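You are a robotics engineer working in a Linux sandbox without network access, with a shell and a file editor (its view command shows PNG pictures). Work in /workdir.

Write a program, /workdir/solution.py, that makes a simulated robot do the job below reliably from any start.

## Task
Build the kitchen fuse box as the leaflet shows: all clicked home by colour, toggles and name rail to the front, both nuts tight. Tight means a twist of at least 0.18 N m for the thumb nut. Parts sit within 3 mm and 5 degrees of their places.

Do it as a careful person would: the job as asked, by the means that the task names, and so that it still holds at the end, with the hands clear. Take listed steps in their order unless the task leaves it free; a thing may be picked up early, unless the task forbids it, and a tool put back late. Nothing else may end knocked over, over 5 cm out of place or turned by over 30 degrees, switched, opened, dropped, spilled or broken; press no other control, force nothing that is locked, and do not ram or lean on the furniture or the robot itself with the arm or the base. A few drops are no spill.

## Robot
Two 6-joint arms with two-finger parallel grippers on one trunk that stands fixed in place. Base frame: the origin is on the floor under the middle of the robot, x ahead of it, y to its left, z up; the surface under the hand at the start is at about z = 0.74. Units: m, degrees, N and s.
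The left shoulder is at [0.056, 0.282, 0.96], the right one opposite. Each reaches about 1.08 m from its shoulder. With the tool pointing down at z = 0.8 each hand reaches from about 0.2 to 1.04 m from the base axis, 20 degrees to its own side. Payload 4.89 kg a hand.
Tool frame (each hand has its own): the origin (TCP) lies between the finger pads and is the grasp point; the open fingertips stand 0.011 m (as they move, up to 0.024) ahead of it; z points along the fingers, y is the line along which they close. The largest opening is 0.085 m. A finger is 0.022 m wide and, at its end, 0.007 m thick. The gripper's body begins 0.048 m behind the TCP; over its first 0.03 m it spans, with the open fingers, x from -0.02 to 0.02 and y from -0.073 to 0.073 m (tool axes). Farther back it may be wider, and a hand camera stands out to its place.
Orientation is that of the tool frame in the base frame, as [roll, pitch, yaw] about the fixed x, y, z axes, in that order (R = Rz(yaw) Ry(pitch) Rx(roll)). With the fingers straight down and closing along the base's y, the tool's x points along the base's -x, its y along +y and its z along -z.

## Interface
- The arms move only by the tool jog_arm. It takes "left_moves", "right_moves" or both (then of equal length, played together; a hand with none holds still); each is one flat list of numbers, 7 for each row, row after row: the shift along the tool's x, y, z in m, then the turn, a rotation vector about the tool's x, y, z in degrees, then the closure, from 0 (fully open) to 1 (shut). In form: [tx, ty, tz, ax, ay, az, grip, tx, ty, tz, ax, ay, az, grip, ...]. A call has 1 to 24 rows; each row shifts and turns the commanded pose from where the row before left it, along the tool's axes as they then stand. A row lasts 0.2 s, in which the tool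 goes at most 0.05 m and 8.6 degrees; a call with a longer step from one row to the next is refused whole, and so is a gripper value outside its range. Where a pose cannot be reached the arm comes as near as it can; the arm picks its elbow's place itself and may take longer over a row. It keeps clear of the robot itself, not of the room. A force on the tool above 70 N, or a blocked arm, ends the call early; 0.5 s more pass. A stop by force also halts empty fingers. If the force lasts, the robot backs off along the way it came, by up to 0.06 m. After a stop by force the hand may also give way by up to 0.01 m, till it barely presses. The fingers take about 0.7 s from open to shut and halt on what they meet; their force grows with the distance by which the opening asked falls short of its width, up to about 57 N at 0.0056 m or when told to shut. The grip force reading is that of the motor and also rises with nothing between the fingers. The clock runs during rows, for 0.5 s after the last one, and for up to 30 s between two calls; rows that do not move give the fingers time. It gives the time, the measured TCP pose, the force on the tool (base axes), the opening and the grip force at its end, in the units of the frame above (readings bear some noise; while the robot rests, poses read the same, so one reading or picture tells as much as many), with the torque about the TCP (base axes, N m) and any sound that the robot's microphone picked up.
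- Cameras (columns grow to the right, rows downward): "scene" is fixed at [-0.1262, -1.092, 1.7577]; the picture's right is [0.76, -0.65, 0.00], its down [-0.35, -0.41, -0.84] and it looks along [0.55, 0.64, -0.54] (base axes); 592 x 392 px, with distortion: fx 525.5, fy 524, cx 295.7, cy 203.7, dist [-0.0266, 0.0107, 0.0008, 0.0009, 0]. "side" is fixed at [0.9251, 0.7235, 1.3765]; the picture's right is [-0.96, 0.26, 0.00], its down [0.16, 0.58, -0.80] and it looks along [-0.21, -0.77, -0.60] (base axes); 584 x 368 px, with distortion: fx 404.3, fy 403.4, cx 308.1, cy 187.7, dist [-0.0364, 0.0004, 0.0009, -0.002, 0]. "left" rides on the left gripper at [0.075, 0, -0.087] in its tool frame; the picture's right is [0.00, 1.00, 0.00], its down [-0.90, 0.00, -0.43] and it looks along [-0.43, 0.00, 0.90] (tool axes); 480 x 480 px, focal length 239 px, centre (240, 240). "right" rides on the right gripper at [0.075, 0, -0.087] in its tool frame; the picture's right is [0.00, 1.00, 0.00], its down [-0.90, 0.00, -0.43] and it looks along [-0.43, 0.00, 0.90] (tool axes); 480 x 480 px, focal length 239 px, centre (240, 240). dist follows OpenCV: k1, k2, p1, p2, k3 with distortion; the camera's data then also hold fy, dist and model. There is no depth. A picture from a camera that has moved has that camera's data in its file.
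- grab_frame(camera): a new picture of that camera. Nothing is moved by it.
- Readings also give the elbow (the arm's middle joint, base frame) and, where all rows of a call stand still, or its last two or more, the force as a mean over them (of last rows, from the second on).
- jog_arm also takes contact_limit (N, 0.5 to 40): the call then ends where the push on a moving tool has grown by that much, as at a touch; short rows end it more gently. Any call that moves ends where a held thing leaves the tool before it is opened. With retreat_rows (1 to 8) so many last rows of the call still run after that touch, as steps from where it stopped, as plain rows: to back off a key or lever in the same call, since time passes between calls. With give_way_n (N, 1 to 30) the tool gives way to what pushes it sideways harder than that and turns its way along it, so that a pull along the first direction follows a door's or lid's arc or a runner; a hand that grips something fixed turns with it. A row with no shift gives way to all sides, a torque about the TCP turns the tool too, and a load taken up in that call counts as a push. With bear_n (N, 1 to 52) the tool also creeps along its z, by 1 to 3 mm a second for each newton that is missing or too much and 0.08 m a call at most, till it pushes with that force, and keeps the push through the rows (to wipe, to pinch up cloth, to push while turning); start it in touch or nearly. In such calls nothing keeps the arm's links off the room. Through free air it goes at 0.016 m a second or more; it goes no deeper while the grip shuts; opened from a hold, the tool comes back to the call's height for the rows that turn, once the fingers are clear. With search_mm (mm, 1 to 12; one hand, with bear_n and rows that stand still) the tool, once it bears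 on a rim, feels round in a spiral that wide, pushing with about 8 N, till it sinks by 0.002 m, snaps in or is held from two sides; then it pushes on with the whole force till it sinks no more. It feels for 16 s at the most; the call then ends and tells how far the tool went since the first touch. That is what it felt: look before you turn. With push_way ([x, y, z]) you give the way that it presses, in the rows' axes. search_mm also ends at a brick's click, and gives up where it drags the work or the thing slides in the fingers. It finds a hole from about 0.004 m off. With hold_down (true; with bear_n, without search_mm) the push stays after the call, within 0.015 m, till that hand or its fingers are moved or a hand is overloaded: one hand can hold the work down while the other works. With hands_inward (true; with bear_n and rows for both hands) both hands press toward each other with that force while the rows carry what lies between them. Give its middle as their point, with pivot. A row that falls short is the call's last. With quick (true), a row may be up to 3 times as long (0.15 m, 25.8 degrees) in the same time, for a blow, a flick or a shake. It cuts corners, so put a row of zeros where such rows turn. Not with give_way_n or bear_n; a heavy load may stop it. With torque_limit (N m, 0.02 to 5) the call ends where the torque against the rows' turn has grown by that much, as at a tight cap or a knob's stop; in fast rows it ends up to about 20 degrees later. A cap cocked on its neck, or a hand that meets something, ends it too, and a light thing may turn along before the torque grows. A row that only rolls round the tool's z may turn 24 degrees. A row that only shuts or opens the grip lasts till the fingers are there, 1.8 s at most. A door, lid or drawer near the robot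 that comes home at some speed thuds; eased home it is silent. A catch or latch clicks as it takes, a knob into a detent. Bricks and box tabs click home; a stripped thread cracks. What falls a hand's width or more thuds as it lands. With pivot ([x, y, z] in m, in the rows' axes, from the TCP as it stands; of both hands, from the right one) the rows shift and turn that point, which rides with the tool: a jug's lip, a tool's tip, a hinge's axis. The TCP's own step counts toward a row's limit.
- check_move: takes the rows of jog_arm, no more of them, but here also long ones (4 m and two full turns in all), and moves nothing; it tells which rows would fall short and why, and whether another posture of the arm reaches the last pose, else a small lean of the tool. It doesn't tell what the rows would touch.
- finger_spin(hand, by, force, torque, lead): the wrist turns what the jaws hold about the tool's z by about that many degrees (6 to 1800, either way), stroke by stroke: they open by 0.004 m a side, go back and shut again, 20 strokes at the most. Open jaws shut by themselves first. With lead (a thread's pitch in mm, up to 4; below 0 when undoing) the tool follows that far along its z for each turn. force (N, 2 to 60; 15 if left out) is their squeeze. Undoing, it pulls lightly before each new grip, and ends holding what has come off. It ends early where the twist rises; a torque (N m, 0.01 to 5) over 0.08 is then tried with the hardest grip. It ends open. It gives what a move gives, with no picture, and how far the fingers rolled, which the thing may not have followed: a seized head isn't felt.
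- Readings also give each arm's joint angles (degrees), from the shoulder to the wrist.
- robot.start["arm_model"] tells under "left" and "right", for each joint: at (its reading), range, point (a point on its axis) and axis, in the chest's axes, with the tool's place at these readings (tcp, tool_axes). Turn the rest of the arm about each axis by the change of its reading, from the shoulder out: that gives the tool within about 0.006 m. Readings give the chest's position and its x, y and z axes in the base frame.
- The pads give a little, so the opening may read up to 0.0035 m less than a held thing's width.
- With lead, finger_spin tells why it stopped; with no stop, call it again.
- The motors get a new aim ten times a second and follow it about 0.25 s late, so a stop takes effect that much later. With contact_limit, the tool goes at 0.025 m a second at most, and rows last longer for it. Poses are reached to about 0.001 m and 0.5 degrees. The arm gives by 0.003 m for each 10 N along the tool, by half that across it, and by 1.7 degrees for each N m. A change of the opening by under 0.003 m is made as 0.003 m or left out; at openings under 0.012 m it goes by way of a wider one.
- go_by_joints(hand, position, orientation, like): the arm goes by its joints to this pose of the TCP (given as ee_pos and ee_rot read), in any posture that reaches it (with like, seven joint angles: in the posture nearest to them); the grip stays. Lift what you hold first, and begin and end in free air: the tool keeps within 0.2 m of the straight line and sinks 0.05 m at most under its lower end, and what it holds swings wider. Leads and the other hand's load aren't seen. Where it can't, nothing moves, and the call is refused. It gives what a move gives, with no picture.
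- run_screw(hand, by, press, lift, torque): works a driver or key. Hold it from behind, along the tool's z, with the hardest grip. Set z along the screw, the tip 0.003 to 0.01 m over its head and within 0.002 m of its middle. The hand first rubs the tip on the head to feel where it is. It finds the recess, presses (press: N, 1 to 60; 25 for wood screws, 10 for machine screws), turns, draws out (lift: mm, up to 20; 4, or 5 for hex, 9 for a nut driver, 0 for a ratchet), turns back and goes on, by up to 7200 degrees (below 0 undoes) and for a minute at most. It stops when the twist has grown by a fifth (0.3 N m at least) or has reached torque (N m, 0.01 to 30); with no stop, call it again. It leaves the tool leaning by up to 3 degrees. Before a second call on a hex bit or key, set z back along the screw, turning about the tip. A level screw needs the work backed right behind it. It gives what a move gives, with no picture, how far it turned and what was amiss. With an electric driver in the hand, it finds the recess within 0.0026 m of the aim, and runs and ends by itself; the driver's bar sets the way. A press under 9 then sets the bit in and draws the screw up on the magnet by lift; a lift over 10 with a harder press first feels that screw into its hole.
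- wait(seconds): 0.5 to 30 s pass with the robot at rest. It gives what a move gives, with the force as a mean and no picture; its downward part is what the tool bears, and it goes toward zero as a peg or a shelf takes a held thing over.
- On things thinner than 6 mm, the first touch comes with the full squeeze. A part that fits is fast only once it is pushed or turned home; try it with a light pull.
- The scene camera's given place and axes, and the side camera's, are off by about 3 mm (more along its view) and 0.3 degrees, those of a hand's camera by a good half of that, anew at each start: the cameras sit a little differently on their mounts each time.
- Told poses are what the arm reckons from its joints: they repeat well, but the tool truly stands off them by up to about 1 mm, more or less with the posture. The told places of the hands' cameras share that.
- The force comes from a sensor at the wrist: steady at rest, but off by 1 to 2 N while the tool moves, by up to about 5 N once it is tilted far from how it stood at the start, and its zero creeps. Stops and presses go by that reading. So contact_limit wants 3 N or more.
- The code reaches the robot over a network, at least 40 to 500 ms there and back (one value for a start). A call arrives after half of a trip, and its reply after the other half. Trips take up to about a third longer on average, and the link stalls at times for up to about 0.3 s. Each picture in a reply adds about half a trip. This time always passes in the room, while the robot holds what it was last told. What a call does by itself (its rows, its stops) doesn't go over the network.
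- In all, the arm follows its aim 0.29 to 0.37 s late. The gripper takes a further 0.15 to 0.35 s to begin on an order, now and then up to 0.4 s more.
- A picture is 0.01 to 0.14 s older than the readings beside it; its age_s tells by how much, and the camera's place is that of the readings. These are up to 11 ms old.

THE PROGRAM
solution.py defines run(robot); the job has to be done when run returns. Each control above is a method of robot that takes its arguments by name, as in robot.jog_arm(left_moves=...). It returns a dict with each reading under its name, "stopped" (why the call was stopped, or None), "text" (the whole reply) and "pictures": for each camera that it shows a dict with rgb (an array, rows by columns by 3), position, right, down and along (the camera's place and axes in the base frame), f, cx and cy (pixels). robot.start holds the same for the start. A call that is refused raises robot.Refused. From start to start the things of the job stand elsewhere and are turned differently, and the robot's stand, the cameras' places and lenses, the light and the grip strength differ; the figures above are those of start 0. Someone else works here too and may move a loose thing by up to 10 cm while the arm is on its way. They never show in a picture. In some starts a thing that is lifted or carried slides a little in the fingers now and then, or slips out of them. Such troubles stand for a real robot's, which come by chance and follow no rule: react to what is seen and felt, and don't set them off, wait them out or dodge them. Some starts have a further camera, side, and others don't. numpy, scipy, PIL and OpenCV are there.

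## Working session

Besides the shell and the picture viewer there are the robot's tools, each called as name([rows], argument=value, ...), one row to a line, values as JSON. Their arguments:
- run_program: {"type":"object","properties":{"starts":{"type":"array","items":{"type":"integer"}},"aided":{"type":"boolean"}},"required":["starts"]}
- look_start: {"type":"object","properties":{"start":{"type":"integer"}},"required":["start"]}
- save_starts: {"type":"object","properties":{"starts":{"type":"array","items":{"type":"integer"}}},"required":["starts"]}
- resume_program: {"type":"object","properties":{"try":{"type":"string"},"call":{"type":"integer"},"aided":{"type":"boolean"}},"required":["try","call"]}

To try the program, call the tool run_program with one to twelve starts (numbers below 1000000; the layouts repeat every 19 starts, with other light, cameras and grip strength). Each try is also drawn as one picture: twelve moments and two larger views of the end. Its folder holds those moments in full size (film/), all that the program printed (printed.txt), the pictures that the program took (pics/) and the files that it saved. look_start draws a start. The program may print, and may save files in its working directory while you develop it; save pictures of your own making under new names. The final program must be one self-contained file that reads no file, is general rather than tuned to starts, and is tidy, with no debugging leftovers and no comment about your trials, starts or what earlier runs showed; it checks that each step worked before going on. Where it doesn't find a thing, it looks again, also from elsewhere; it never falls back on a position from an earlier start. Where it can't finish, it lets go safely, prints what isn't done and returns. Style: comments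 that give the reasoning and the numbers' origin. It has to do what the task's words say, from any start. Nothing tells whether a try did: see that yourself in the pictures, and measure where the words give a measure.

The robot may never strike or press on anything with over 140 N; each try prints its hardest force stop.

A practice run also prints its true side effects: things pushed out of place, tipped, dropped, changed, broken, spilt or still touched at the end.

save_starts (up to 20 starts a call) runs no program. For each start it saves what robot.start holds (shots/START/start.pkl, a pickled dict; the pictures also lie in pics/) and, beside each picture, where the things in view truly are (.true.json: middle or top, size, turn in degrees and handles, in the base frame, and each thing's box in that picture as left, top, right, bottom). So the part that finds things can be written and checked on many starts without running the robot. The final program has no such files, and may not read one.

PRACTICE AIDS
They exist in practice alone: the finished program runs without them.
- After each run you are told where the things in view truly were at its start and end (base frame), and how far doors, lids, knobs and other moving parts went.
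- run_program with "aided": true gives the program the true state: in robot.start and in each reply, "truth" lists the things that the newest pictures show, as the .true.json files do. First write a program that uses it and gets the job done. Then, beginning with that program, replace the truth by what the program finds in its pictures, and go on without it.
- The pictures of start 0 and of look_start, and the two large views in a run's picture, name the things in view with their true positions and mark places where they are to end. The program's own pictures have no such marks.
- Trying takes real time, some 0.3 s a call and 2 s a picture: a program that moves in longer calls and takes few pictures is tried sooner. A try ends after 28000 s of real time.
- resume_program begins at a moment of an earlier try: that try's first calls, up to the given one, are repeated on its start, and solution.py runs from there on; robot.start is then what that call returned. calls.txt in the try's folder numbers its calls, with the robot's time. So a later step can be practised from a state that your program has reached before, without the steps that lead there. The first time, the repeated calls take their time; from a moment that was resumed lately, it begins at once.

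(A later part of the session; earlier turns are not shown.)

```bash
cd /workdir; cat src/e_vision.py
```

```text
# ---------------------------------------------------------------------------------------------------- seeing
# Things are found in two stages: templates of their view from above are run over the picture, then each good
# match is fitted by its edges and judged by how well its edges and colours agree with the picture.

SEEN, SURE = 0.45, 0.62  # scores from which a part counts as found, and as needing no better explanation


def tint(rgb):
    """Log brightness and two log colour ratios, which do not change with the amount of light."""
    log = np.log(np.maximum(rgb, 0) + 8)
    return np.stack([log.mean(-1), log[..., 0] - log[..., 1], log[..., 2] - log[..., 1]], -1)


def likeness(seen, expected):
    """From 0 to 1, how like an expected tint a seen one is. Shade and glare change hue least and brightness most."""
    size = np.linalg.norm(expected[..., 1:], axis=-1)
    way, change = unit(expected[..., 1:] + 1e-6), seen - expected
    along = (change[..., 1] * way[..., 0] + change[..., 2] * way[..., 1]) / (0.11 + 0.3 * size)
    across = (change[..., 1] * way[..., 1] - change[..., 2] * way[..., 0]) / (0.11 + 0.1 * size)
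    return np.exp(-0.5 * (along ** 2 + across ** 2 + (change[..., 0] / 0.42) ** 2))


def trace(scene, origin, ways):
    """For rays into a scene of (shape, pose): the distance, colour and normal at the first hit, and whose it is."""
    depth, owner = np.full(len(ways), 1e5), np.full(len(ways), -1)
    colour, normal = np.tile(np.array(COLOURS["table"], float), (len(ways), 1)), np.zeros((len(ways), 3))
    for i, (shape, frame) in enumerate(scene):
        start, local = apply(inverse(frame), origin), ways @ frame[:3, :3]
        middle = shape.middle - start
        near = np.flatnonzero(middle @ middle - (local @ middle) ** 2 < shape.radius ** 2)
        if len(near):
            reach, face = shape.cast(start, local[near])
            first = reach < depth[near]
            near, face = near[first], face[first]
            depth[near], owner[near] = reach[first], i
            colour[near], normal[near] = shape.colours[shape.solid_of[face]], shape.normals[face] @ frame[:3, :3].T
    return depth, colour, normal, owner


def shaded(colour, normal):
    """The light comes from above: upright faces show about three quarters as bright."""
    return colour * (0.75 + 0.25 * np.maximum(normal[:, 2:], 0))


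class Picture:
    """A hand camera's picture, evened out for light, with the camera's pose and the part that the hand leaves free."""

    def __init__(self, shot, mount, opening):
        axes = Rotation.from_matrix(np.stack([shot["right"], shot["down"], shot["along"]], 1)).as_matrix()
        self.tool = pose(np.multiply(shot["position"], 1000), axes) @ inverse(CAMERA)
        self.camera = self.tool @ mount
        self.eye = self.camera[:3, 3]
        self.focal, self.centre = shot["f"], np.array([shot["cx"], shot["cy"]]) - 0.5
        self.free = np.ones(shot["rgb"].shape[:2], np.uint8)
        for corners, _ in hand_solids(opening)[:9]:
            cv2.fillConvexPoly(self.free, cv2.convexHull(self.project(apply(self.tool, corners)).astype(np.int32)), 0)
        self.free = cv2.erode(self.free, np.ones((5, 5), np.uint8), borderValue=0)
        # Table, plate, cover and paper are all light grey, and some of them fill a part of every picture.
        rgb = shot["rgb"].astype(np.float32)
        samples = cv2.blur(rgb, (3, 3))[::4, ::4][self.free[::4, ::4] > 0]
        tints = tint(samples)
        pale = np.linalg.norm(tints[:, 1:], axis=1) < 0.3
        pale &= tints[:, 0] > np.percentile(tints[:, 0], 95) - 0.5
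        self.rgb = rgb * (np.float32((176, 180, 178)) / np.median(samples[pale] if pale.any() else samples, axis=0))
        self.smooth = cv2.GaussianBlur(self.rgb, (0, 0), 0.8)

    def project(self, points):
        local = apply(inverse(self.camera), points)
        return self.focal * local[:, :2] / np.maximum(local[:, 2:], 5) + self.centre

    def rays(self, pixels):
        return unit(np.c_[(pixels - self.centre) / self.focal, np.ones(len(pixels))]) @ self.camera[:3, :3].T

    def shows(self, pixels):
        column, row = np.clip(np.round(pixels), 0, np.subtract(self.free.shape[::-1], 1)).astype(int).T
        return self.free[row, column] > 0

    @staticmethod
    def sample(image, pixels):
        pixels = pixels.astype(np.float32)
        return cv2.remap(image, pixels[..., 0], pixels[..., 1], cv2.INTER_CUBIC, borderMode=cv2.BORDER_REPLICATE)

    def crossings(self, points, ways):
        """For points on edges: their pixels, the edges' normals in the picture, and pixels per mm across the edge."""
        pixels = self.project(points)
        along = unit(self.project(points + 0.5 * ways) - pixels)
        normals = np.c_[-along[:, 1], along[:, 0]]
        gain = np.stack([dot(self.project(points + 0.1 * axis) - pixels, normals) for axis in np.eye(3)], 1) / 0.1
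        return pixels, normals, gain

    def steps(self, pixels, normals, contrast, reach):
        """Looks across each edge for steps in colour: where they are, to a fraction of a pixel, and how clear (1 is plain).

        Where a strong contrast is expected, only steps that go the expected way count.
        """
        offsets = np.arange(-reach - 1.5, reach + 1.6, 0.5)
        along = normals[:, ::-1] * (1, -1)
        line = pixels[:, None] + offsets[:, None] * normals[:, None]
        colours = sum(self.sample(self.rgb, line + side * along[:, None]) for side in (-1.5, -0.5, 0.5, 1.5)) / 4
        change = colours[:, 4:] - colours[:, :-4] + colours[:, 3:-1] - colours[:, 1:-3]
        strong = np.linalg.norm(contrast, axis=1, keepdims=True) > 0.45
        slope = np.where(strong, dot(change, unit(contrast)[:, None]), np.linalg.norm(change, axis=2))
        before, peak, after = slope[:, :-2], slope[:, 1:-1], slope[:, 2:]
        place = offsets[3:-3] + 0.25 * np.clip((before - after) / np.minimum(before - 2 * peak + after, -1e-6), -1, 1)
        level = colours[:, 3:-3].mean(2) + 25
        return place, np.where((peak >= before) & (peak > after), np.maximum(peak / level - 0.07, 0) / 0.3, 0)


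def most_met(clearness, effects, reach):
    """Of several trial moves, given by how far each shifts every edge, how well each lands the edges on steps."""
    met = cv2.dilate(clearness.astype(np.float32), np.ones((1, 5)))
    index = np.clip(np.round(2 * (effects + reach)), 0, met.shape[1] - 1).astype(int)
    return met[np.arange(len(met))[:, None], index].mean(0)


def find_mount(shot):
    """The camera's place on the hand, from the light strips on the sides of the open fingers; the nominal one if unclear.

    Each strip lies between a dark pad and a dark finger, so its long edges show on any background. Its rear end
    and the pad's tip show in most lights. A mark is a point, the way of its edge and the way to the lighter side.
    """
    inner, outer, rear = 43.75, 48.85, -26.5
    marks = [((11, side * y, z), Z, side * np.sign(47 - y) * Y) for side in (-1, 1) for y in (inner, outer) for z in range(-24, -6, 2)]
    marks += [((11, side * y, rear), Y, Z) for side in (-1, 1) for y in np.linspace(inner + 1.5, outer - 1.5, 9)]
    marks += [((x, side * OPEN / 2, 11), X, Z) for side in (-1, 1) for x in np.linspace(-6, 6, 9)]
    points, ways, inward = np.array(marks, float).transpose(1, 0, 2)
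    picture, mount = Picture(shot, CAMERA, OPEN), CAMERA
    for reach in (16, 2):
        picture.camera = picture.tool @ mount
        pixels, normals, gain = picture.crossings(apply(picture.tool, points), ways @ picture.tool[:3, :3].T)
        gain = gain @ picture.tool[:3, :3]
        place, clearness = picture.steps(pixels, normals, np.sign(dot(gain, inward))[:, None] * np.ones(3), reach)
        trials = np.array(list(itertools.product(np.linspace(-0.3, 0.3, 21) * reach, repeat=3)))
        shift = trials[most_met(np.tanh(clearness / 2), -gain @ trials.T, reach).argmax()] * (reach > 2)
        for tolerance in (2, 1, 0.5):
            trust = np.tanh(clearness) / (1 + ((place + (gain @ shift)[:, None]) / tolerance) ** 2) ** 2
            misses, weights = place[np.arange(len(place)), trust.argmax(1)], np.sqrt(trust.max(1))
            shift = np.linalg.lstsq(-gain * weights[:, None], misses * weights, rcond=None)[0]
        mount = shifted(mount, shift)
    return mount if weights[:36].mean() > 0.6 and weights[36:].mean() > 0.4 else CAMERA


def outline(picture, shape, frame, scene):
    """The edge points of a shape that should show in the picture, with the contrast expected across each."""
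    points, ways = apply(frame, shape.edge_points), shape.edge_ways @ frame[:3, :3].T
    distance = np.linalg.norm(points - picture.eye, axis=1)
    chosen = np.flatnonzero(picture.shows(picture.project(points)) & (np.abs(dot(ways, points - picture.eye)) < 0.93 * distance))
    chosen = chosen[::len(chosen) // 700 + 1]
    pixels, normals, _ = picture.crossings(points[chosen], ways[chosen])
    sides = np.vstack([pixels + offset * normals for offset in (-0.25, 0.25, -1.5, 1.5)])
    depth, colour, normal, _ = trace([(shape, frame)] + scene, picture.eye, picture.rays(sides))
    depth, colour = depth.reshape(4, -1), np.log(shaded(colour, normal) + 8).reshape(4, -1, 3)
    normal = normal.reshape(4, -1, 3)
    contrast = colour[1] - colour[0]
    real = (np.abs(contrast).max(1) > 0.02) | (dot(normal[0], normal[1]) < 0.85) | (np.abs(depth[0] - depth[1]) > 4)
    alone = (np.abs(colour[2:] - colour[:2]).max((0, 2)) < np.maximum(0.1, 0.4 * np.abs(contrast).max(1)))
    keep = (np.abs(depth[:2].min(0) - distance[chosen]) < 0.012 * distance[chosen]) & real & alone
    return chosen[keep], contrast[keep]


def evidence(picture, shape, frame, chosen, contrast, span, axes):
    """For chosen edge points: the steps near each, how each point shifts as the shape moves, and what it is worth.

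    The last result is where each point's step lies if the whole shape has shifted in the picture so as to meet most.
    """
    points, middle = apply(frame, shape.edge_points[chosen]), apply(frame, shape.middle)
    pixels, normals, gain = picture.crossings(points, shape.edge_ways[chosen] @ frame[:3, :3].T)
    place, clearness = picture.steps(pixels, normals, contrast, span)
    clearness = np.tanh(clearness) * np.clip(np.linalg.norm(contrast, axis=1, keepdims=True) / 0.6, 0.3, 1)
    effect = np.c_[gain @ axes, np.radians(np.cross(points - middle, gain) @ axes)]
    # A point is good to about 0.5 pixels, and all points of one edge share an error of about 0.3.
    _, edge, lengths = np.unique(shape.ends[chosen] @ (1, 10000), return_inverse=True, return_counts=True)
    worth = 1 / (0.5 ** 2 + lengths[edge] * 0.3 ** 2)
    shifts = np.array(list(itertools.product(np.arange(-span, span + 0.1), repeat=2)))
    votes = most_met(clearness * worth[:, None], normals @ shifts.T, span) * (1 - 0.08 * (shifts ** 2).sum(1) / span ** 2)
    return place, clearness, effect, worth, normals @ shifts[votes.argmax()]


def fit(pictures, shape, frame, scene, spread, reach=5, axes=np.eye(3)):
    """Moves a shape till its edges lie on those in the pictures.

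    spread: how far the given pose may be off, along and about the axes. reach: the same in pixels.
    """
    moved = np.zeros(6)
    for stage, span in enumerate((reach, 3, 2)):
        if stage < 2:
            outlines = [(picture, *outline(picture, shape, frame, scene)) for picture in pictures]
        found = [evidence(picture, shape, frame, chosen, contrast, span, axes) for picture, chosen, contrast in outlines if len(chosen) >= 12]
        if not found:
            break
        place, clearness, effect, worth, shift = map(np.concatenate, zip(*found))
        expected, each = shift * (stage == 0), np.arange(len(place))  # the shift keeps parallel edges from being mixed up
        for tolerance in ((2.5, 2, 1.5, 1), (1.5, 1, 0.7), (0.7, 0.5))[stage]:
            trust = clearness / (1 + ((place - expected[:, None]) / tolerance) ** 2) ** 2
            best = trust.argmax(1)
            weights = trust[each, best] * worth
            change = np.linalg.solve(effect.T * weights @ effect + np.diag(np.power(spread, -2.0)),
                                     effect.T @ (weights * place[each, best]) - moved / np.square(spread))
            expected = effect @ change
        moved += change
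        frame = shifted(turned(frame, axes @ change[3:], apply(frame, shape.middle)), axes @ change[:3])
    return frame


def agreement(picture, kind, frame, scene):
    """How well a picture bears out a pose, from 0 to 1, and which share of the part it shows."""
    shape = kind.shape
    corners = picture.project(apply(frame, shape.corners))
    low, high = np.maximum(corners.min(0), -200), np.minimum(corners.max(0), 700)
    chosen, contrast = outline(picture, shape, frame, scene)
    if len(chosen) < 12:
        return 0.0, 0.0
    grid = np.stack(np.meshgrid(*np.linspace(low, high, 34).T), -1).reshape(-1, 2)
    depth, colour, normal, owner = trace([(kind.plain, frame)], picture.eye, picture.rays(grid))
    own = np.flatnonzero(owner == 0)
    seen = own[picture.shows(grid[own]) & (trace(scene, picture.eye, picture.rays(grid[own]))[0] > depth[own] - 1)]
    if len(seen) < 12:
        return 0.0, 0.0
    # Each material has its say, so that a toggle or a brass strip on the wrong side tells.
    alike = likeness(tint(picture.sample(picture.smooth, grid[seen][None])[0]), tint(shaded(colour[seen], normal[seen])))
    _, material, counts = np.unique(colour[seen] @ (1, 1e3, 1e6), return_inverse=True, return_counts=True)
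    colours = np.exp(np.average(np.log(0.01 + np.bincount(material, alike) / counts), weights=np.sqrt(counts)))
    pixels, normals, _ = picture.crossings(apply(frame, shape.edge_points[chosen]), shape.edge_ways[chosen] @ frame[:3, :3].T)
    place, clearness = picture.steps(pixels, normals, contrast, 2)
    edges = np.average((np.minimum(1, 2 * clearness) * np.exp(-0.5 * (place / 0.8) ** 2)).max(1),
                       weights=np.clip(np.linalg.norm(contrast, axis=1) / 0.6, 0.15, 1))
    return edges * np.sqrt(colours), len(seen) / len(own)


Sighting = collections.namedtuple("Sighting", "score share frame")


def judged(pictures, kind, frame, scene):
    """A pose with its agreement in some pictures; each counts by the share of the part that it shows."""
    scores, shares = np.array([agreement(picture, kind, frame, scene) for picture in pictures]).T
    return Sighting(scores @ shares / max(shares.sum(), 1e-9), shares.mean(), frame)


def fitted(pictures, kind, frame, scene, *limits):
    return judged(pictures, kind, fit(pictures, kind.shape, frame, scene, *limits), scene)


CELL, LEVEL, WAYS = 2.5, 5.0, 12  # the template search's steps: mm across, mm up, and edge directions per half turn


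def spread_out(points, count):
    """The indices of that many points, each as far as can be from those before it."""
    chosen, distance = [], np.full(len(points), np.inf)
    for _ in range(count):
        chosen.append(distance.argmax())
        distance = np.minimum(distance, np.linalg.norm(points - points[chosen[-1]], axis=1))
    return np.array(chosen)


@functools.lru_cache(maxsize=None)
def template(kind, stance):
    """What shows of a part from straight above: 40 edge points with their headings, and 40 coloured points."""
    frame, eye = kind.stances[stance], 1e4 * Z
    scene = [(kind.plain, frame)]
    points, ways = apply(frame, kind.plain.edge_points), kind.plain.edge_ways @ frame[:3, :3].T
    sides = [trace(scene, eye, unit(points + s * np.cross(Z, ways) - eye)) for s in (-1.2, 1.2)]
    heights = [np.where(owner == 0, eye[2] - depth, -5) for depth, _, _, owner in sides]
    differ = (np.abs(sides[0][1] - sides[1][1]).max(1) > 35) | (np.minimum(*heights) < 0)
    edges = np.flatnonzero(differ & (np.abs(np.maximum(*heights) - points[:, 2]) < 3) & (np.abs(ways[:, 2]) < 0.8))
    edges = edges[spread_out(points[edges], 40)]
    grid = np.stack(np.meshgrid(*np.linspace(points.min(0), points.max(0), 42)[1:-1, :2].T, [0]), -1).reshape(-1, 3)
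    depth, colour, _, owner = trace(scene, eye, unit(grid - eye))
    grid, colour = (eye + unit(grid - eye) * depth[:, None])[owner == 0], colour[owner == 0]
    materials, material, counts = np.unique(colour, axis=0, return_inverse=True, return_counts=True)
    # Strong colours and small patches get more than their share, as they tell most.
    shares = np.sqrt(counts) * (0.5 + np.linalg.norm(tint(materials)[:, 1:], axis=1))
    faces = [(point, tuple(materials[i])) for i, count in enumerate(np.floor(40 * shares / shares.sum()).astype(int)) if count
             for point in grid[material == i][np.linspace(0, counts[i] - 1, count + 2).astype(int)[1:-1]]]
    return points[edges], np.degrees(np.arctan2(ways[edges, 1], ways[edges, 0])), faces


class Overhead:
    """A picture as seen from straight above, level by level, between two corners in x and y."""

    def __init__(self, picture, low, high, floor):
        self.picture, self.low, self.floor = picture, np.array(low[:2]), floor
        self.size = tuple(int(n) for n in np.subtract(high[:2], low[:2]) // CELL + 1)
        blur = max(0.5, 0.4 * CELL * picture.focal / abs(picture.eye[2] - floor))
        self.source = np.dstack([tint(cv2.GaussianBlur(picture.rgb, (0, 0), blur)), picture.free])
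        self.layers, self.maps = {}, {}

    def layer(self, level):
        """At one height: the tints, what is hidden, and the edges' strength and doubled direction."""
        if level not in self.layers:
            picture = self.picture
            corner = np.array([*self.low, self.floor + level * LEVEL])
            to_camera = picture.camera[:3, :3].T @ np.stack([CELL * X, CELL * Y, corner - picture.eye], 1)
            lens = np.array([[picture.focal, 0, picture.centre[0]], [0, picture.focal, picture.centre[1]], [0, 0, 1]])
            flat = cv2.warpPerspective(self.source, lens @ to_camera, self.size, flags=cv2.INTER_LINEAR | cv2.WARP_INVERSE_MAP)
            ahead = np.add.outer(to_camera[2, 1] * np.arange(self.size[1]), to_camera[2, 0] * np.arange(self.size[0])) + to_camera[2, 2] > 0
            hidden = cv2.erode(flat[..., 3] * ahead, np.ones((3, 3))) < 0.99
            dx, dy = (cv2.Sobel(flat[..., :3], cv2.CV_32F, *order, scale=0.25) for order in ((1, 0), (0, 1)))
            power = dot(dx, dx) + dot(dy, dy) + 1e-6
            self.layers[level] = flat[..., :3], hidden, np.tanh(power / 0.02), (dot(dy, dy) - dot(dx, dx)) / power, -2 * dot(dx, dy) / power
        return self.layers[level]

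    def map(self, level, what):
        """From 0 to 3, how well each cell suits an edge (what: its direction's number) or a face (what: its colour)."""
        if (level, what) not in self.maps:
            tints, hidden, strength, cosine, sine = self.layer(level)
            if isinstance(what, tuple):
                suits = likeness(tints, tint(np.float32(what)))
            else:
                along = np.maximum(np.float32(np.cos(2 * np.pi * what / WAYS)) * cosine + np.float32(np.sin(2 * np.pi * what / WAYS)) * sine, 0)
                suits = cv2.dilate(strength * along ** 2, cv2.getStructuringElement(cv2.MORPH_CROSS, (3, 3)))
            suits = (3.49 * suits + 0.3).astype(np.uint8)
            suits[hidden] = 1
            self.maps[level, what] = np.pad(suits, 70)
        return self.maps[level, what]

    def matches(self, kind, stance, count):
        """The poses at which a part in one stance matches best, each with its score from 0 to 1."""
        points, headings, faces = template(kind, stance)
        points = np.vstack([points] + [point for point, _ in faces])
        levels = np.round(points[:, 2] / LEVEL).astype(int).tolist()
        step = min(12, np.degrees(2.4 * CELL / np.linalg.norm(points[:, :2], axis=1).max()))
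        yaws = [0] if kind.round and not stance else np.arange(0, 360, step)
        width, height = self.size
        best, best_yaw = np.zeros((height, width), np.uint8), np.zeros((height, width), np.uint8)
        for i, yaw in enumerate(yaws):
            cells = (np.round(points @ turn(yaw * Z).T / CELL).astype(int) + 70).tolist()
            whats = (np.round((headings + yaw) * WAYS / 180).astype(int) % WAYS).tolist() + [colour for _, colour in faces]
            total = np.zeros_like(best)
            for (x, y, _), level, what in zip(cells, levels, whats):
                total += self.map(level, what)[y:y + height, x:x + width]
            best_yaw[total > best] = i
            np.maximum(best, total, out=best)
        found = []
        for _ in range(count):
            y, x = np.unravel_index(best.argmax(), best.shape)
            place = (*(self.low + CELL * np.array([x, y])), self.floor)
            found.append((best[y, x] / 3 / len(points), pose(place, turn(yaws[best_yaw[y, x]] * Z)) @ kind.stances[stance]))
            cv2.circle(best, (int(x), int(y)), int(0.35 * kind.shape.radius / CELL) + 3, 0, -1)
        return found


def ground_under(points, scene):
    """The height of the highest thing under (or over) each point."""
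    above = points.mean(0) + 1e4 * Z
    ways = unit(points - above)
    return above[2] + ways[:, 2] * trace(scene, above, ways)[0]


def rested(picture, kind, frame, scene):
    """A pose moved along the line of sight, which keeps its look, till it stands on what is under it.

    The part's rim is left out, as it may seem to overlap a neighbour.
    """
    for _ in range(3):
        middle, points = apply(frame, kind.centre), apply(frame, kind.bulk.edge_points)
        if kind is BUSBAR and frame[2, 2] > 0.97:  # in its rest, it hangs by its flange
            points = apply(frame, list(itertools.product(range(-60, 61, 20), (-9, 0), [8])))
        points[:, :2] += (middle - points)[:, :2] * np.minimum(1, 3.5 / (np.linalg.norm((middle - points)[:, :2], axis=1, keepdims=True) + 1e-9))
        rise = np.clip(np.percentile(ground_under(points, scene) - points[:, 2], 98), -40, 90)
        frame = shifted(frame, (middle - picture.eye) * rise / (middle - picture.eye)[2])
    return frame


def steady(kind, frame, scene):
    """Whether a part could stay in a flat pose: it tips unless there is ground round its centre."""
    ring = apply(frame, kind.centre) + 6 * np.array([X, Y, -X, -Y])
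    return kind is BUSBAR or ground_under(ring, scene).min() > apply(frame, kind.bulk.corners)[:, 2].min() - 3


def lookalikes(kind, frame):
    """A pose, and those turned by half a turn that have the same outline but differ in a toggle, rail or strip."""
    middle, frames = apply(frame, kind.shape.middle), [frame]
    for axis in (frame[:3, 2], Z):
        other = turned(frame, 180 * axis, middle)
        if all(apart(known @ twin, other)[1] > 40 for known in frames for twin in kind.twins):
            frames.append(other)
    return frames


def best_of(sightings):
    return max(sightings, key=lambda sighting: sighting.score)


def levelled(kind, frame):
    """The nearest pose in which the part could lie on a level top."""
    ups = [twin[:3, :3].T @ rest[2, :3] for rest in kind.rests for twin in kind.twins]
    up = frame[:3, :3] @ max(ups, key=lambda up: up @ frame[2, :3])
    return turned(frame, np.degrees(np.arccos(min(1, up[2]))) * unit(np.cross(up, Z)), apply(frame, kind.centre))


def fit_lying(pictures, kind, frame, scene, reach=5):
    """Fits a part that lies flat and about as posed, either way round.

    One picture tells little about distance and tilt, so these are taken from what the part lies on.
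    """
    spread = (8, 8, 0.3, 0.2, 0.2, 0.01 if kind.round and abs(frame[2, 2]) > 0.9 else 8)
    start = rested(pictures[0], kind, levelled(kind, frame), scene)
    result = best_of(fitted(pictures, kind, other, scene, spread, reach) for other in lookalikes(kind, start))
    if result.score < SURE:  # it may have locked on to the wrong one of two parallel edges
        again = rested(pictures[0], kind, fit(pictures, kind.shape, start, scene, spread, 2 * reach), scene)
        result = best_of([result] + [fitted(pictures, kind, other, scene, spread, reach) for other in lookalikes(kind, again)])
    return result


def fit_leaning(pictures, kind, frame, scene):
    """Fits a part in any pose, which takes pictures from several sides. It is taken to lie flat if that suits them too."""
    for reach in (9, 5):
        frame = fit(pictures, kind.shape, frame, scene, (8, 8, 8, 8, 8, 8), reach)
    leaning = best_of(fitted(pictures, kind, other, scene, (3, 3, 3, 4, 4, 4), 3) for other in lookalikes(kind, frame))
    flat = fit_lying(pictures, kind, leaning.frame, scene, 3) if leaning.score > 0.35 else leaning
    return flat if flat.score > 0.96 * leaning.score else leaning


def fit_held(picture, kind, frame, scene):
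    """Fits a part between the pads, where it can only slide down and swing. It is taken to have stayed put unless
    the picture clearly says otherwise, as one picture tells little about a move along the line of sight.
    """
    axes, stiff = picture.tool[:3, :3], np.array((1, 1, 1, 1, 0.1, 0.01) if kind.round else 1)
    result = fitted([picture], kind, frame, scene, stiff * (0.5, 0.3, 0.5, 0.6, 1.5, 0.4), 4, axes)
    pads = apply(picture.tool, 15 * Z)
    starts = [shifted(turned(frame, swing * axes[:, 1], pads), -drop * Z) for swing in (0, -8, 8, -18, 18) for drop in (0, 5, 11)]
    others = [fitted([picture], kind, start, scene, stiff * (1.2, 0.3, 3, 0.8, 3, 0.4), 8, axes) for start in starts]
    other = best_of(other._replace(score=other.score / (1 + apart(frame, other.frame)[1] / 30)) for other in others)
    log('   held %.2f other %.2f moved' % (result[0], other[0]), axes.T @ (result[2] - frame)[:3, 3], axes.T @ (other[2] - frame)[:3, 3], axes.T @ turn_of(other[2] @ inverse(frame)))  #D
    return other if other.score > 1.15 * result.score + 0.03 else result
```

```bash
cd /workdir; cat src/f_plan.py src/g_world.py
```

```text
# ---------------------------------------------------------------------------------------------------- planning
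# A part is moved by a grasp that suits both where it lies and where it is to go. Costs are in rough points: a
# grasp from straight above on a broad face costs about 10, a lean of 45 degrees 18 more, a change of hands 30.

STANDOFF = 60  # the hand comes in along its fingers from this far; from there the part is in the picture's middle
RETREAT = 30  # and goes back at least this far when it has let go
HOVER = 22  # a part is lifted and set down straight over this height


class Grasps:
    """The ways to pinch a kind of part: tool poses in the part's frame, with width, cost and number of the zone."""

    def __init__(self, kind):
        tools, facts = [], []
        for zone, (axis, low, high) in enumerate(kind.zones):
            size, middle, y = np.subtract(high, low), np.add(low, high) / 2, np.eye(3)[axis]
            width, counts = size[axis], np.where(y, 1, np.ceil(size / 1.5))
            cells = np.array(list(itertools.product(*[((np.arange(n) + 0.5) / n - 0.5) * s for n, s in zip(counts, size)])))
            for angle in range(0, 360, 10):
                z = turn(angle * y) @ np.roll(y, 1)
                x, reach = np.cross(y, z), np.abs(z) @ size / 2
                depths = np.arange(3, min(2 * reach, 33) + 0.1, 1.5)
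                sides, tips = (a.reshape(-1, 1) for a in np.meshgrid((0, -4, 4, -8, 8, -14, 14, -21, 21), depths - reach))
                covered = (np.abs(cells @ x - sides) < 11) & (cells @ z < tips) & (cells @ z > tips - 37.5)
                area = covered.mean(1) * size.prod() / width
                # Weight and push turn a part in the fingers the more, the farther from the pads' patch they act.
                lever = middle + covered @ cells / np.maximum(covered.sum(1, keepdims=True), 1) - kind.centre
                cost = 2500 / np.maximum(area, 1) + 0.7 * np.abs(lever @ x) + 0.15 * np.abs(lever @ z) + 0.2 * np.abs(sides[:, 0])
                ends = middle + sides * x + tips * z
                corners = np.array([a * x + b * y for a in (-11, 0, 11) for b in (-width / 2 - 3, width / 2 + 3)])
                free = kind.bulk.distance((ends[:, None] + corners).reshape(-1, 3)).reshape(len(ends), -1).min(1) > 1.4
                for i in np.flatnonzero(free & (area >= 60)):
                    tools += [pose(ends[i] - reach_of_tips(width) * z, np.stack([s * x, s * y, z], 1)) for s in (1, -1)]
                    facts += [(width, cost[i], zone)] * 2
        self.tools, (self.widths, self.costs, self.zones) = np.array(tools), np.array(facts).T
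        if kind.round:
            copies = [pose(rotation=turn(yaw * Z)) for yaw in range(0, 180, 30)]
            self.tools = np.concatenate([copy @ self.tools for copy in copies])
            self.widths, self.costs, self.zones = (np.tile(a, len(copies)) for a in (self.widths, self.costs, self.zones))

    def skewed(self, frame, yaw, tilt):
        """The grasps, turned about the fingertips: round the vertical, and so that one finger stands higher."""
        tools, reach = frame @ self.tools, reach_of_tips(self.widths)[:, None]
        tips = tools[:, :3, 3] + reach * tools[:, :3, 2]
        tools[:, :3, :3] = turn(yaw * Z) @ tools[:, :3, :3] @ turn(tilt * X)
        tools[:, :3, 3] = tips - reach * tools[:, :3, 2]
        return inverse(frame) @ tools

    def lowest(self, frame):
        """For each grasp, the height of the hand's lowest point when the part has that pose."""
        heights, upward = np.empty(len(self.tools)), frame[2] @ self.tools
        for width in np.unique(self.widths):
            points = hand_points(round(width))
            points = points[ConvexHull(points).vertices]
            same = self.widths == width
            heights[same] = (upward[same, :3] @ points.T).min(1) + upward[same, 3]
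        return heights


grasps_of = functools.lru_cache(maxsize=None)(Grasps)


def lean_of(tools):
    return np.degrees(np.arccos(np.clip(-tools[..., 2, 2], -1, 1)))


def backed(tool, by):
    return shifted(tool, -by * tool[:3, 2])


def hand_room(side, kind, frame, grasp, width, obstacles, offsets, margins, retreat):
    """The least room round the hand as it takes or leaves a part, and the opening to do that with.

    Shut, the hand moves by the offsets. Open by one of the margins, it moves back along its fingers by the retreat.
    """
    tool, room = frame @ grasp, 6.0
    for shut in [tool] + [shifted(tool, offset) for offset in offsets]:
        joints = joints_for(side, shut)
        room = min(room, room_at(obstacles, *posture(side, joints), hand_points(round(width)), 6)) if in_range(joints, 0.8) else 0
        if room < 1.3:
            return 0, None
    if not in_range(joints_for(side, backed(tool, retreat)), 0.8):
        return 0, None
    best = (0, None)
    for margin in margins:
        opening = min(OPEN, round(width + margin))
        points = hand_points(opening)
        # The part's own edges are tested against the hand too: a corner could hide between the hand's points.
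        own = min(kind.bulk.distance(apply(grasp, points)).min(), hand_shape(opening).distance(apply(inverse(grasp), kind.bulk.edge_points)).min())
        open_room = min(room, 2 * own, *(obstacles.clearance(apply(backed(tool, by), points), enough=6) for by in range(0, retreat + 1, 10)))
        if open_room > best[0] + 0.5:
            best = (open_room, opening)
        if open_room >= room:
            break
    return best if best[0] >= 1.3 else (0, None)


@functools.lru_cache(maxsize=None)
def hand_shape(opening):
    return Shape(hand_solids(opening) + CAMERA_BODY, spacing=50)


@dataclasses.dataclass
class Move:
    arm: Arm
    part: "Part"
    approach: np.ndarray  # the tool's pose in the part's frame before the fingers shut
    grasp: np.ndarray  # and after
    width: float
    target: np.ndarray  # the part's pose at the end
    opening: float  # of the fingers before they take the part
    release: float  # and after they have let go
    seats: bool  # whether the target is the part's place in the box
    cost: float


# Where no hand can come square to a part, it comes askew, and the shutting fingers turn the part.
SKEWS = sorted(itertools.product((0, -10, 10, -20, 20, -32, 32, -45, 45), (0, -10, 10, -20, 20)),
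               key=lambda skew: abs(skew[0]) + 1.5 * abs(skew[1]))[1:]


def best_move(arms, busy, part, targets, obstacles, box, unrest, skew):
    """The cheapest move of a part to one of the targets, each a pose and its cost; None if there is none.

    box: its pose, if the targets are the part's place in it. unrest: how much chance is mixed into the costs, so
    that a failed try is not simply repeated.
    """
    kind, grasps, seats, entry = part.kind, grasps_of(part.kind), box is not None, [HOVER * Z]
    if seats:
        entry = np.vstack([np.linspace(*kind.entry[:2], 6), kind.entry[2:]]) @ box[:3, :3].T

    def costs_at(frame):
        leans = lean_of(frame @ grasps.tools)
        free = grasps.lowest(frame) > apply(frame, kind.bulk.corners)[:, 2].min() + 1.3
        return np.where(free & (leans < 82), 0.3 * leans + 0.02 * np.maximum(leans - 30, 0) ** 2, np.inf)

    def postures(side, tools):
        return joints_for(side, tools), reachable(side, tools)

    costs = grasps.costs + costs_at(part.frame) + unrest * np.random.default_rng(round(unrest)).random(len(grasps.costs))
    # Askew, the pads meet a part at places that lie apart; more than 26 mm would take those off the pads.
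    approaches = grasps.skewed(part.frame, *skew)
    costs[grasps.widths * np.sin(np.radians(np.hypot(skew[0], 3 * skew[1]).clip(0, 90))) > 26] = np.inf
    if seats:
        # The push that clicks a part home should come along the fingers; a nut needs the tool on its axis.
        leans = lean_of(grasps.tools)
        fitting = (leans < 1) & (np.abs(grasps.tools[:, :2, 3]).max(1) < 0.1) if kind.round else leans < 31
        costs = np.where(fitting & (grasps.zones == 0), costs + 2 * leans, np.inf)
    options, by_tilt = [], {}
    for a, arm in enumerate(arms):
        usable = np.flatnonzero(costs < np.inf)
        first, reached = postures(arm.side, part.frame @ approaches[usable])
        usable, first = usable[reached], first[reached]
        for t, (target, extra) in enumerate(targets):
            tilt = tuple(target[2].round(3))
            if tilt not in by_tilt:
                by_tilt[tilt] = costs_at(target)
            both_ends = by_tilt[tilt][usable] < np.inf
            chosen, start = usable[both_ends], first[both_ends]
            last, reached = postures(arm.side, target @ grasps.tools[chosen])
            total = (costs[chosen] + by_tilt[tilt][chosen] + extra + (0 if arm is busy else 30)
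                     + 0.03 * effort(arm, start) + 0.04 * np.abs(last - start).max(1))
            options.append(np.c_[total, np.full(len(chosen), a), np.full(len(chosen), t), chosen][reached])
    options = np.vstack(options)
    best, best_cost, taking, tests = None, np.inf, {}, 0
    for cost, a, t, i in options[np.argsort(options[:, 0])]:
        if cost >= best_cost or tests > (2500 if best is None else 150):
            break
        arm, target, approach, grasp, width = arms[int(a)], targets[int(t)][0], approaches[int(i)], grasps.tools[int(i)], grasps.widths[int(i)]
        if (a, i) not in taking:
            taking[a, i] = hand_room(arm.side, kind, part.frame, approach, width, obstacles, (HOVER / 2 * Z, HOVER * Z),
                                     (16, 9, 26, 38) if any(skew) else (16, 9), STANDOFF)
            tests += 1
        if taking[a, i][0]:
            leaving = hand_room(arm.side, kind, target, grasp, width, obstacles, entry, (10, 5), RETREAT)
            tests += 1
            cost += 30 / taking[a, i][0] + 30 / max(leaving[0], 1e-9) - 10
            if leaving[0] and cost < best_cost:
                best, best_cost = Move(arm, part, approach, grasp, width, target, taking[a, i][1], leaving[1], seats, cost), cost
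                best.facts = str(skew) + ' cost %.0f tests %d/%d room %.1f %.1f zone %d' % (cost, tests, len(options), taking[a, i][0], leaving[0], grasps.zones[int(i)])  #D
    return best


# ---------------------------------------------------------------------------------------------------- what lies where

# Till the box is found, the hands stay above everything; while a part is missing, above the tallest part.
TALLEST = 85
EVERYTHING = Shape([box((250, 1500), (-900, 900), (0, MAT + 210), "table")], spacing=500)
ANY_PART = Shape([box((-410, 410), (-390, 215), (TABLE, TALLEST), "table")], spacing=500)
BEHIND = Shape(LEAFLET, spacing=200)


class Part:
    def __init__(self, kind, frame, score):
        self.kind, self.frame, self.score = kind, frame, score
        self.pictures = []  # for a part that leans: those from which its pose was worked out


def separation(a, b):
    return b.kind.bulk.distance(apply(inverse(b.frame) @ a.frame, a.kind.bulk.edge_points)).min()


def clash(a, b):
    """Whether two parts would take up the same room."""
    def reaches_into(one, other):
        core = 0.6 * one.kind.bulk.edge_points + 0.4 * one.kind.centre
        return other.kind.bulk.distance(apply(inverse(other.frame) @ one.frame, core)).min() < -1

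    near = np.linalg.norm(apply(a.frame, a.kind.shape.middle) - apply(b.frame, b.kind.shape.middle)) < a.kind.shape.radius + b.kind.shape.radius
    return near and (reaches_into(a, b) or reaches_into(b, a))


def level(frame):
    """The level pose on the mat that has the same place and heading."""
    return pose((*frame[:2, 3], MAT), turn(np.degrees(np.arctan2(frame[1, 0], frame[0, 0])) * Z))


class World:
    """What the pictures have told so far: the workplace, the box as far as it is built, and the loose parts."""

    def __init__(self):
        self.site = None  # the pose of the furniture, which is that of the box when first seen
        self.box = Part(BASE, None, 0)
        self.parts = []
        self.needed = collections.Counter(kind for kind, _ in STEPS)
        self.leads = []  # the places that call for a closer look

    def at_hand(self, kind):
        return [part for part in self.parts if part.kind is kind]

    def missing(self):
        return self.needed - collections.Counter(part.kind for part in self.parts)

    def note_lead(self, part):
        place = apply(part.frame, part.kind.centre)[:2]
        if all(np.linalg.norm(place - lead) > 60 for lead in self.leads):
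            self.leads.append(place)

    def lose(self, part):
        self.parts.remove(part)
        self.note_lead(part)

    def build_in(self, part, place):
        """From now on the part belongs to the box, and helps to tell where that is."""
        solids = self.box.kind.solids + [(apply(place, corners), colour) for corners, colour in part.kind.solids]
        self.box.kind = Kind("box", solids, None, BASE.centre, [])
        self.parts.remove(part)
        self.needed[part.kind] -= 1

    def scene(self, *without):
        return [(WORKPLACE, self.site)] + [(p.kind.shape, p.frame) for p in [self.box] + self.parts if p not in without]

    def obstacles(self, without=None, unknown=False):
        if self.site is None:
            return Obstacles([(EVERYTHING, np.eye(4))])
        fixed = [WORKPLACE, BEHIND] + [ANY_PART] * unknown
        return Obstacles([(shape, self.site) for shape in fixed] + [(p.kind.bulk, p.frame) for p in [self.box] + self.parts if p is not without])

    def find_box(self, picture):
        """Searches the whole picture for the box."""
        overhead, kind = Overhead(picture, (250, -550), (1250, 550), MAT), self.box.kind
        score, share, frame = best_of(fit_lying([picture], kind, frame, [(WORKPLACE, frame if self.site is None else self.site)])
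                                      for _, frame in overhead.matches(kind, 0, 3))
        log('find_box %.2f %.2f' % (score, share), frame[:3, 3])  #D
        if score > SEEN and share > 0.6:
            self.box.frame, self.box.score = level(frame), score

    def follow_box(self, picture):
        """Corrects the box's pose by a picture that shows a part of it. It is loose and may have been nudged."""
        kind, scene, start = self.box.kind, self.scene(self.box), level(self.box.frame)
        seen = fitted([picture], kind, start, scene, (2.5, 2.5, 0.7, 0.15, 0.15, 1), 5)
        if seen.score < 0.5:
            wider = fit([picture], kind.shape, start, scene, (8, 8, 0.5, 0.1, 0.1, 4), 16)
            other = fitted([picture], kind, wider, scene, (3, 3, 0.7, 0.15, 0.15, 2), 5)
            seen = other if other.score > seen.score + 0.12 else seen
        log('   box %.2f %.2f' % seen[:2], (inverse(self.site) @ seen.frame)[:3, 3], turn_of(inverse(self.site) @ seen.frame))  #D
        if seen.score < 0.25:
            self.box.score = 0
            raise Changed("the box is not where it was")
        self.box.frame = seen.frame

    def review(self, picture, chosen=None):
        """Corrects the pose of the chosen part, and checks that the others in the picture are where they were."""
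        for part in sorted(self.parts, key=lambda part: part is chosen):
            scene = self.scene(part)
            score, share = agreement(picture, part.kind, part.frame, scene)
            if part is chosen or (share > 0.7 and score < 0.35):
                seen = fit_leaning([picture] + part.pictures, part.kind, part.frame, scene) if part.pictures else fit_lying([picture], part.kind, part.frame, scene, 7)
                score = agreement(picture, part.kind, seen.frame, scene)[0]
                log('   review', part.kind.name, '%.2f %.2f' % (score, share), (seen.frame - part.frame)[:3, 3], turn_of(seen.frame @ inverse(part.frame)))  #D
                if score < 0.36:
                    self.lose(part)
                else:
                    part.frame, part.score = seen.frame, max(score, SEEN if part is chosen else part.score)

    def guesses(self, overheads, kind, stances, count):
        """That many different poses of a kind of part whose templates match, the best first."""
        matches = [match for overhead in overheads for stance in stances for match in overhead.matches(kind, stance, self.needed[kind] + 2)]
        scene, frames = self.scene(), []
        for match, frame in sorted(matches, key=lambda match: -match[0])[:12 * count]:
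            if match > 0.55 and len(frames) < count:
                frame = rested(overheads[0].picture, kind, frame, scene)
                alike = any(np.less(apart(frame @ pose(kind.centre), other @ twin @ pose(kind.centre)), (10, 20)).all()
                            for other in frames for twin in kind.twins)
                if not alike and frame[2, 3] > MAT + TABLE - 15 and not any(clash(Part(kind, frame, 0), other) for other in self.parts):
                    frames.append(frame)
        return frames

    def accept(self, pictures, found, known=()):
        """Takes the best explanations first; each new one has to hold with the others in the scene."""
        for part in sorted([*known, *found], key=lambda part: -part.score - 0.05 * (part in known)):
            if part.score >= SEEN and self.missing()[part.kind] and not any(clash(part, other) for other in [self.box] + self.parts):
                if part in known or min(judged(pictures, part.kind, part.frame, self.scene())[:2]) > 0.42:
                    self.parts.append(part)
                    if part not in known: log('   found', part.kind.name, '%.2f' % part.score, apply(inverse(self.site) @ part.frame, part.kind.shape.middle), 'up', part.frame[2, :3])  #D
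        if not self.missing():
            self.leads.clear()

    def search(self, picture, contested=(), usual=False):
        """Looks for missing parts that lie flat, and for a better pose for those contested parts that are in doubt.

        usual: only as they are laid out for work, which is upright or, for some, on the side.
        """
        doubtful = [part for part in contested if part in self.parts and part.score < SURE and not part.pictures]
        self.parts = [part for part in self.parts if part not in doubtful]
        scene, corners, found = self.scene(), apply(self.site, [(-450, -430, 0), (450, 300, 0)]), []
        overhead = Overhead(picture, corners.min(0), corners.max(0), MAT)
        for kind in self.missing():
            stances = range({SWITCH: 3, NEUTRAL_BAR: 2, EARTH_BAR: 2}.get(kind, 1) if usual else len(kind.rests))
            for frame in self.guesses([overhead], kind, stances, 5):
                score, share, frame = fit_lying([picture], kind, frame, scene)
                found.append(Part(kind, frame, score * min(1, 0.3 + share) * (share > 0.5)))
        self.accept([picture], found, doubtful)
        for part in found:
            if part in self.parts and not steady(part.kind, part.frame, self.scene(part)):
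                self.lose(part)

    def search_closely(self, pictures, place):
        """Looks for the missing parts round a place, however they may have fallen, in pictures from several sides.

        The many ways of leaning are tried only where no flat pose explains the pictures well.
        """
        overheads, found = [Overhead(pictures[0], place - 170, place + 170, MAT + floor) for floor in (0, 28, 75)], []
        for leaning in (False, True):
            self.parts = [part for part in self.parts if part not in found or part.score > SURE]
            scene = self.scene()
            for kind in self.missing():
                stances = range(len(kind.rests), len(kind.stances)) if leaning else range(len(kind.rests))
                for frame in self.guesses(overheads[:3 - leaning], kind, stances, 16 if leaning else 8):
                    score, share, frame = fit_leaning(pictures, kind, frame, scene)
                    supported = apart(frame, rested(pictures[0], kind, frame, scene))[0] < 7
                    found.append(Part(kind, frame, score * supported))
                    if apart(frame, levelled(kind, frame))[1] > 1 or not steady(kind, frame, scene):
                        found[-1].pictures = pictures
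            self.accept(pictures, [part for part in found if part not in self.parts])
```

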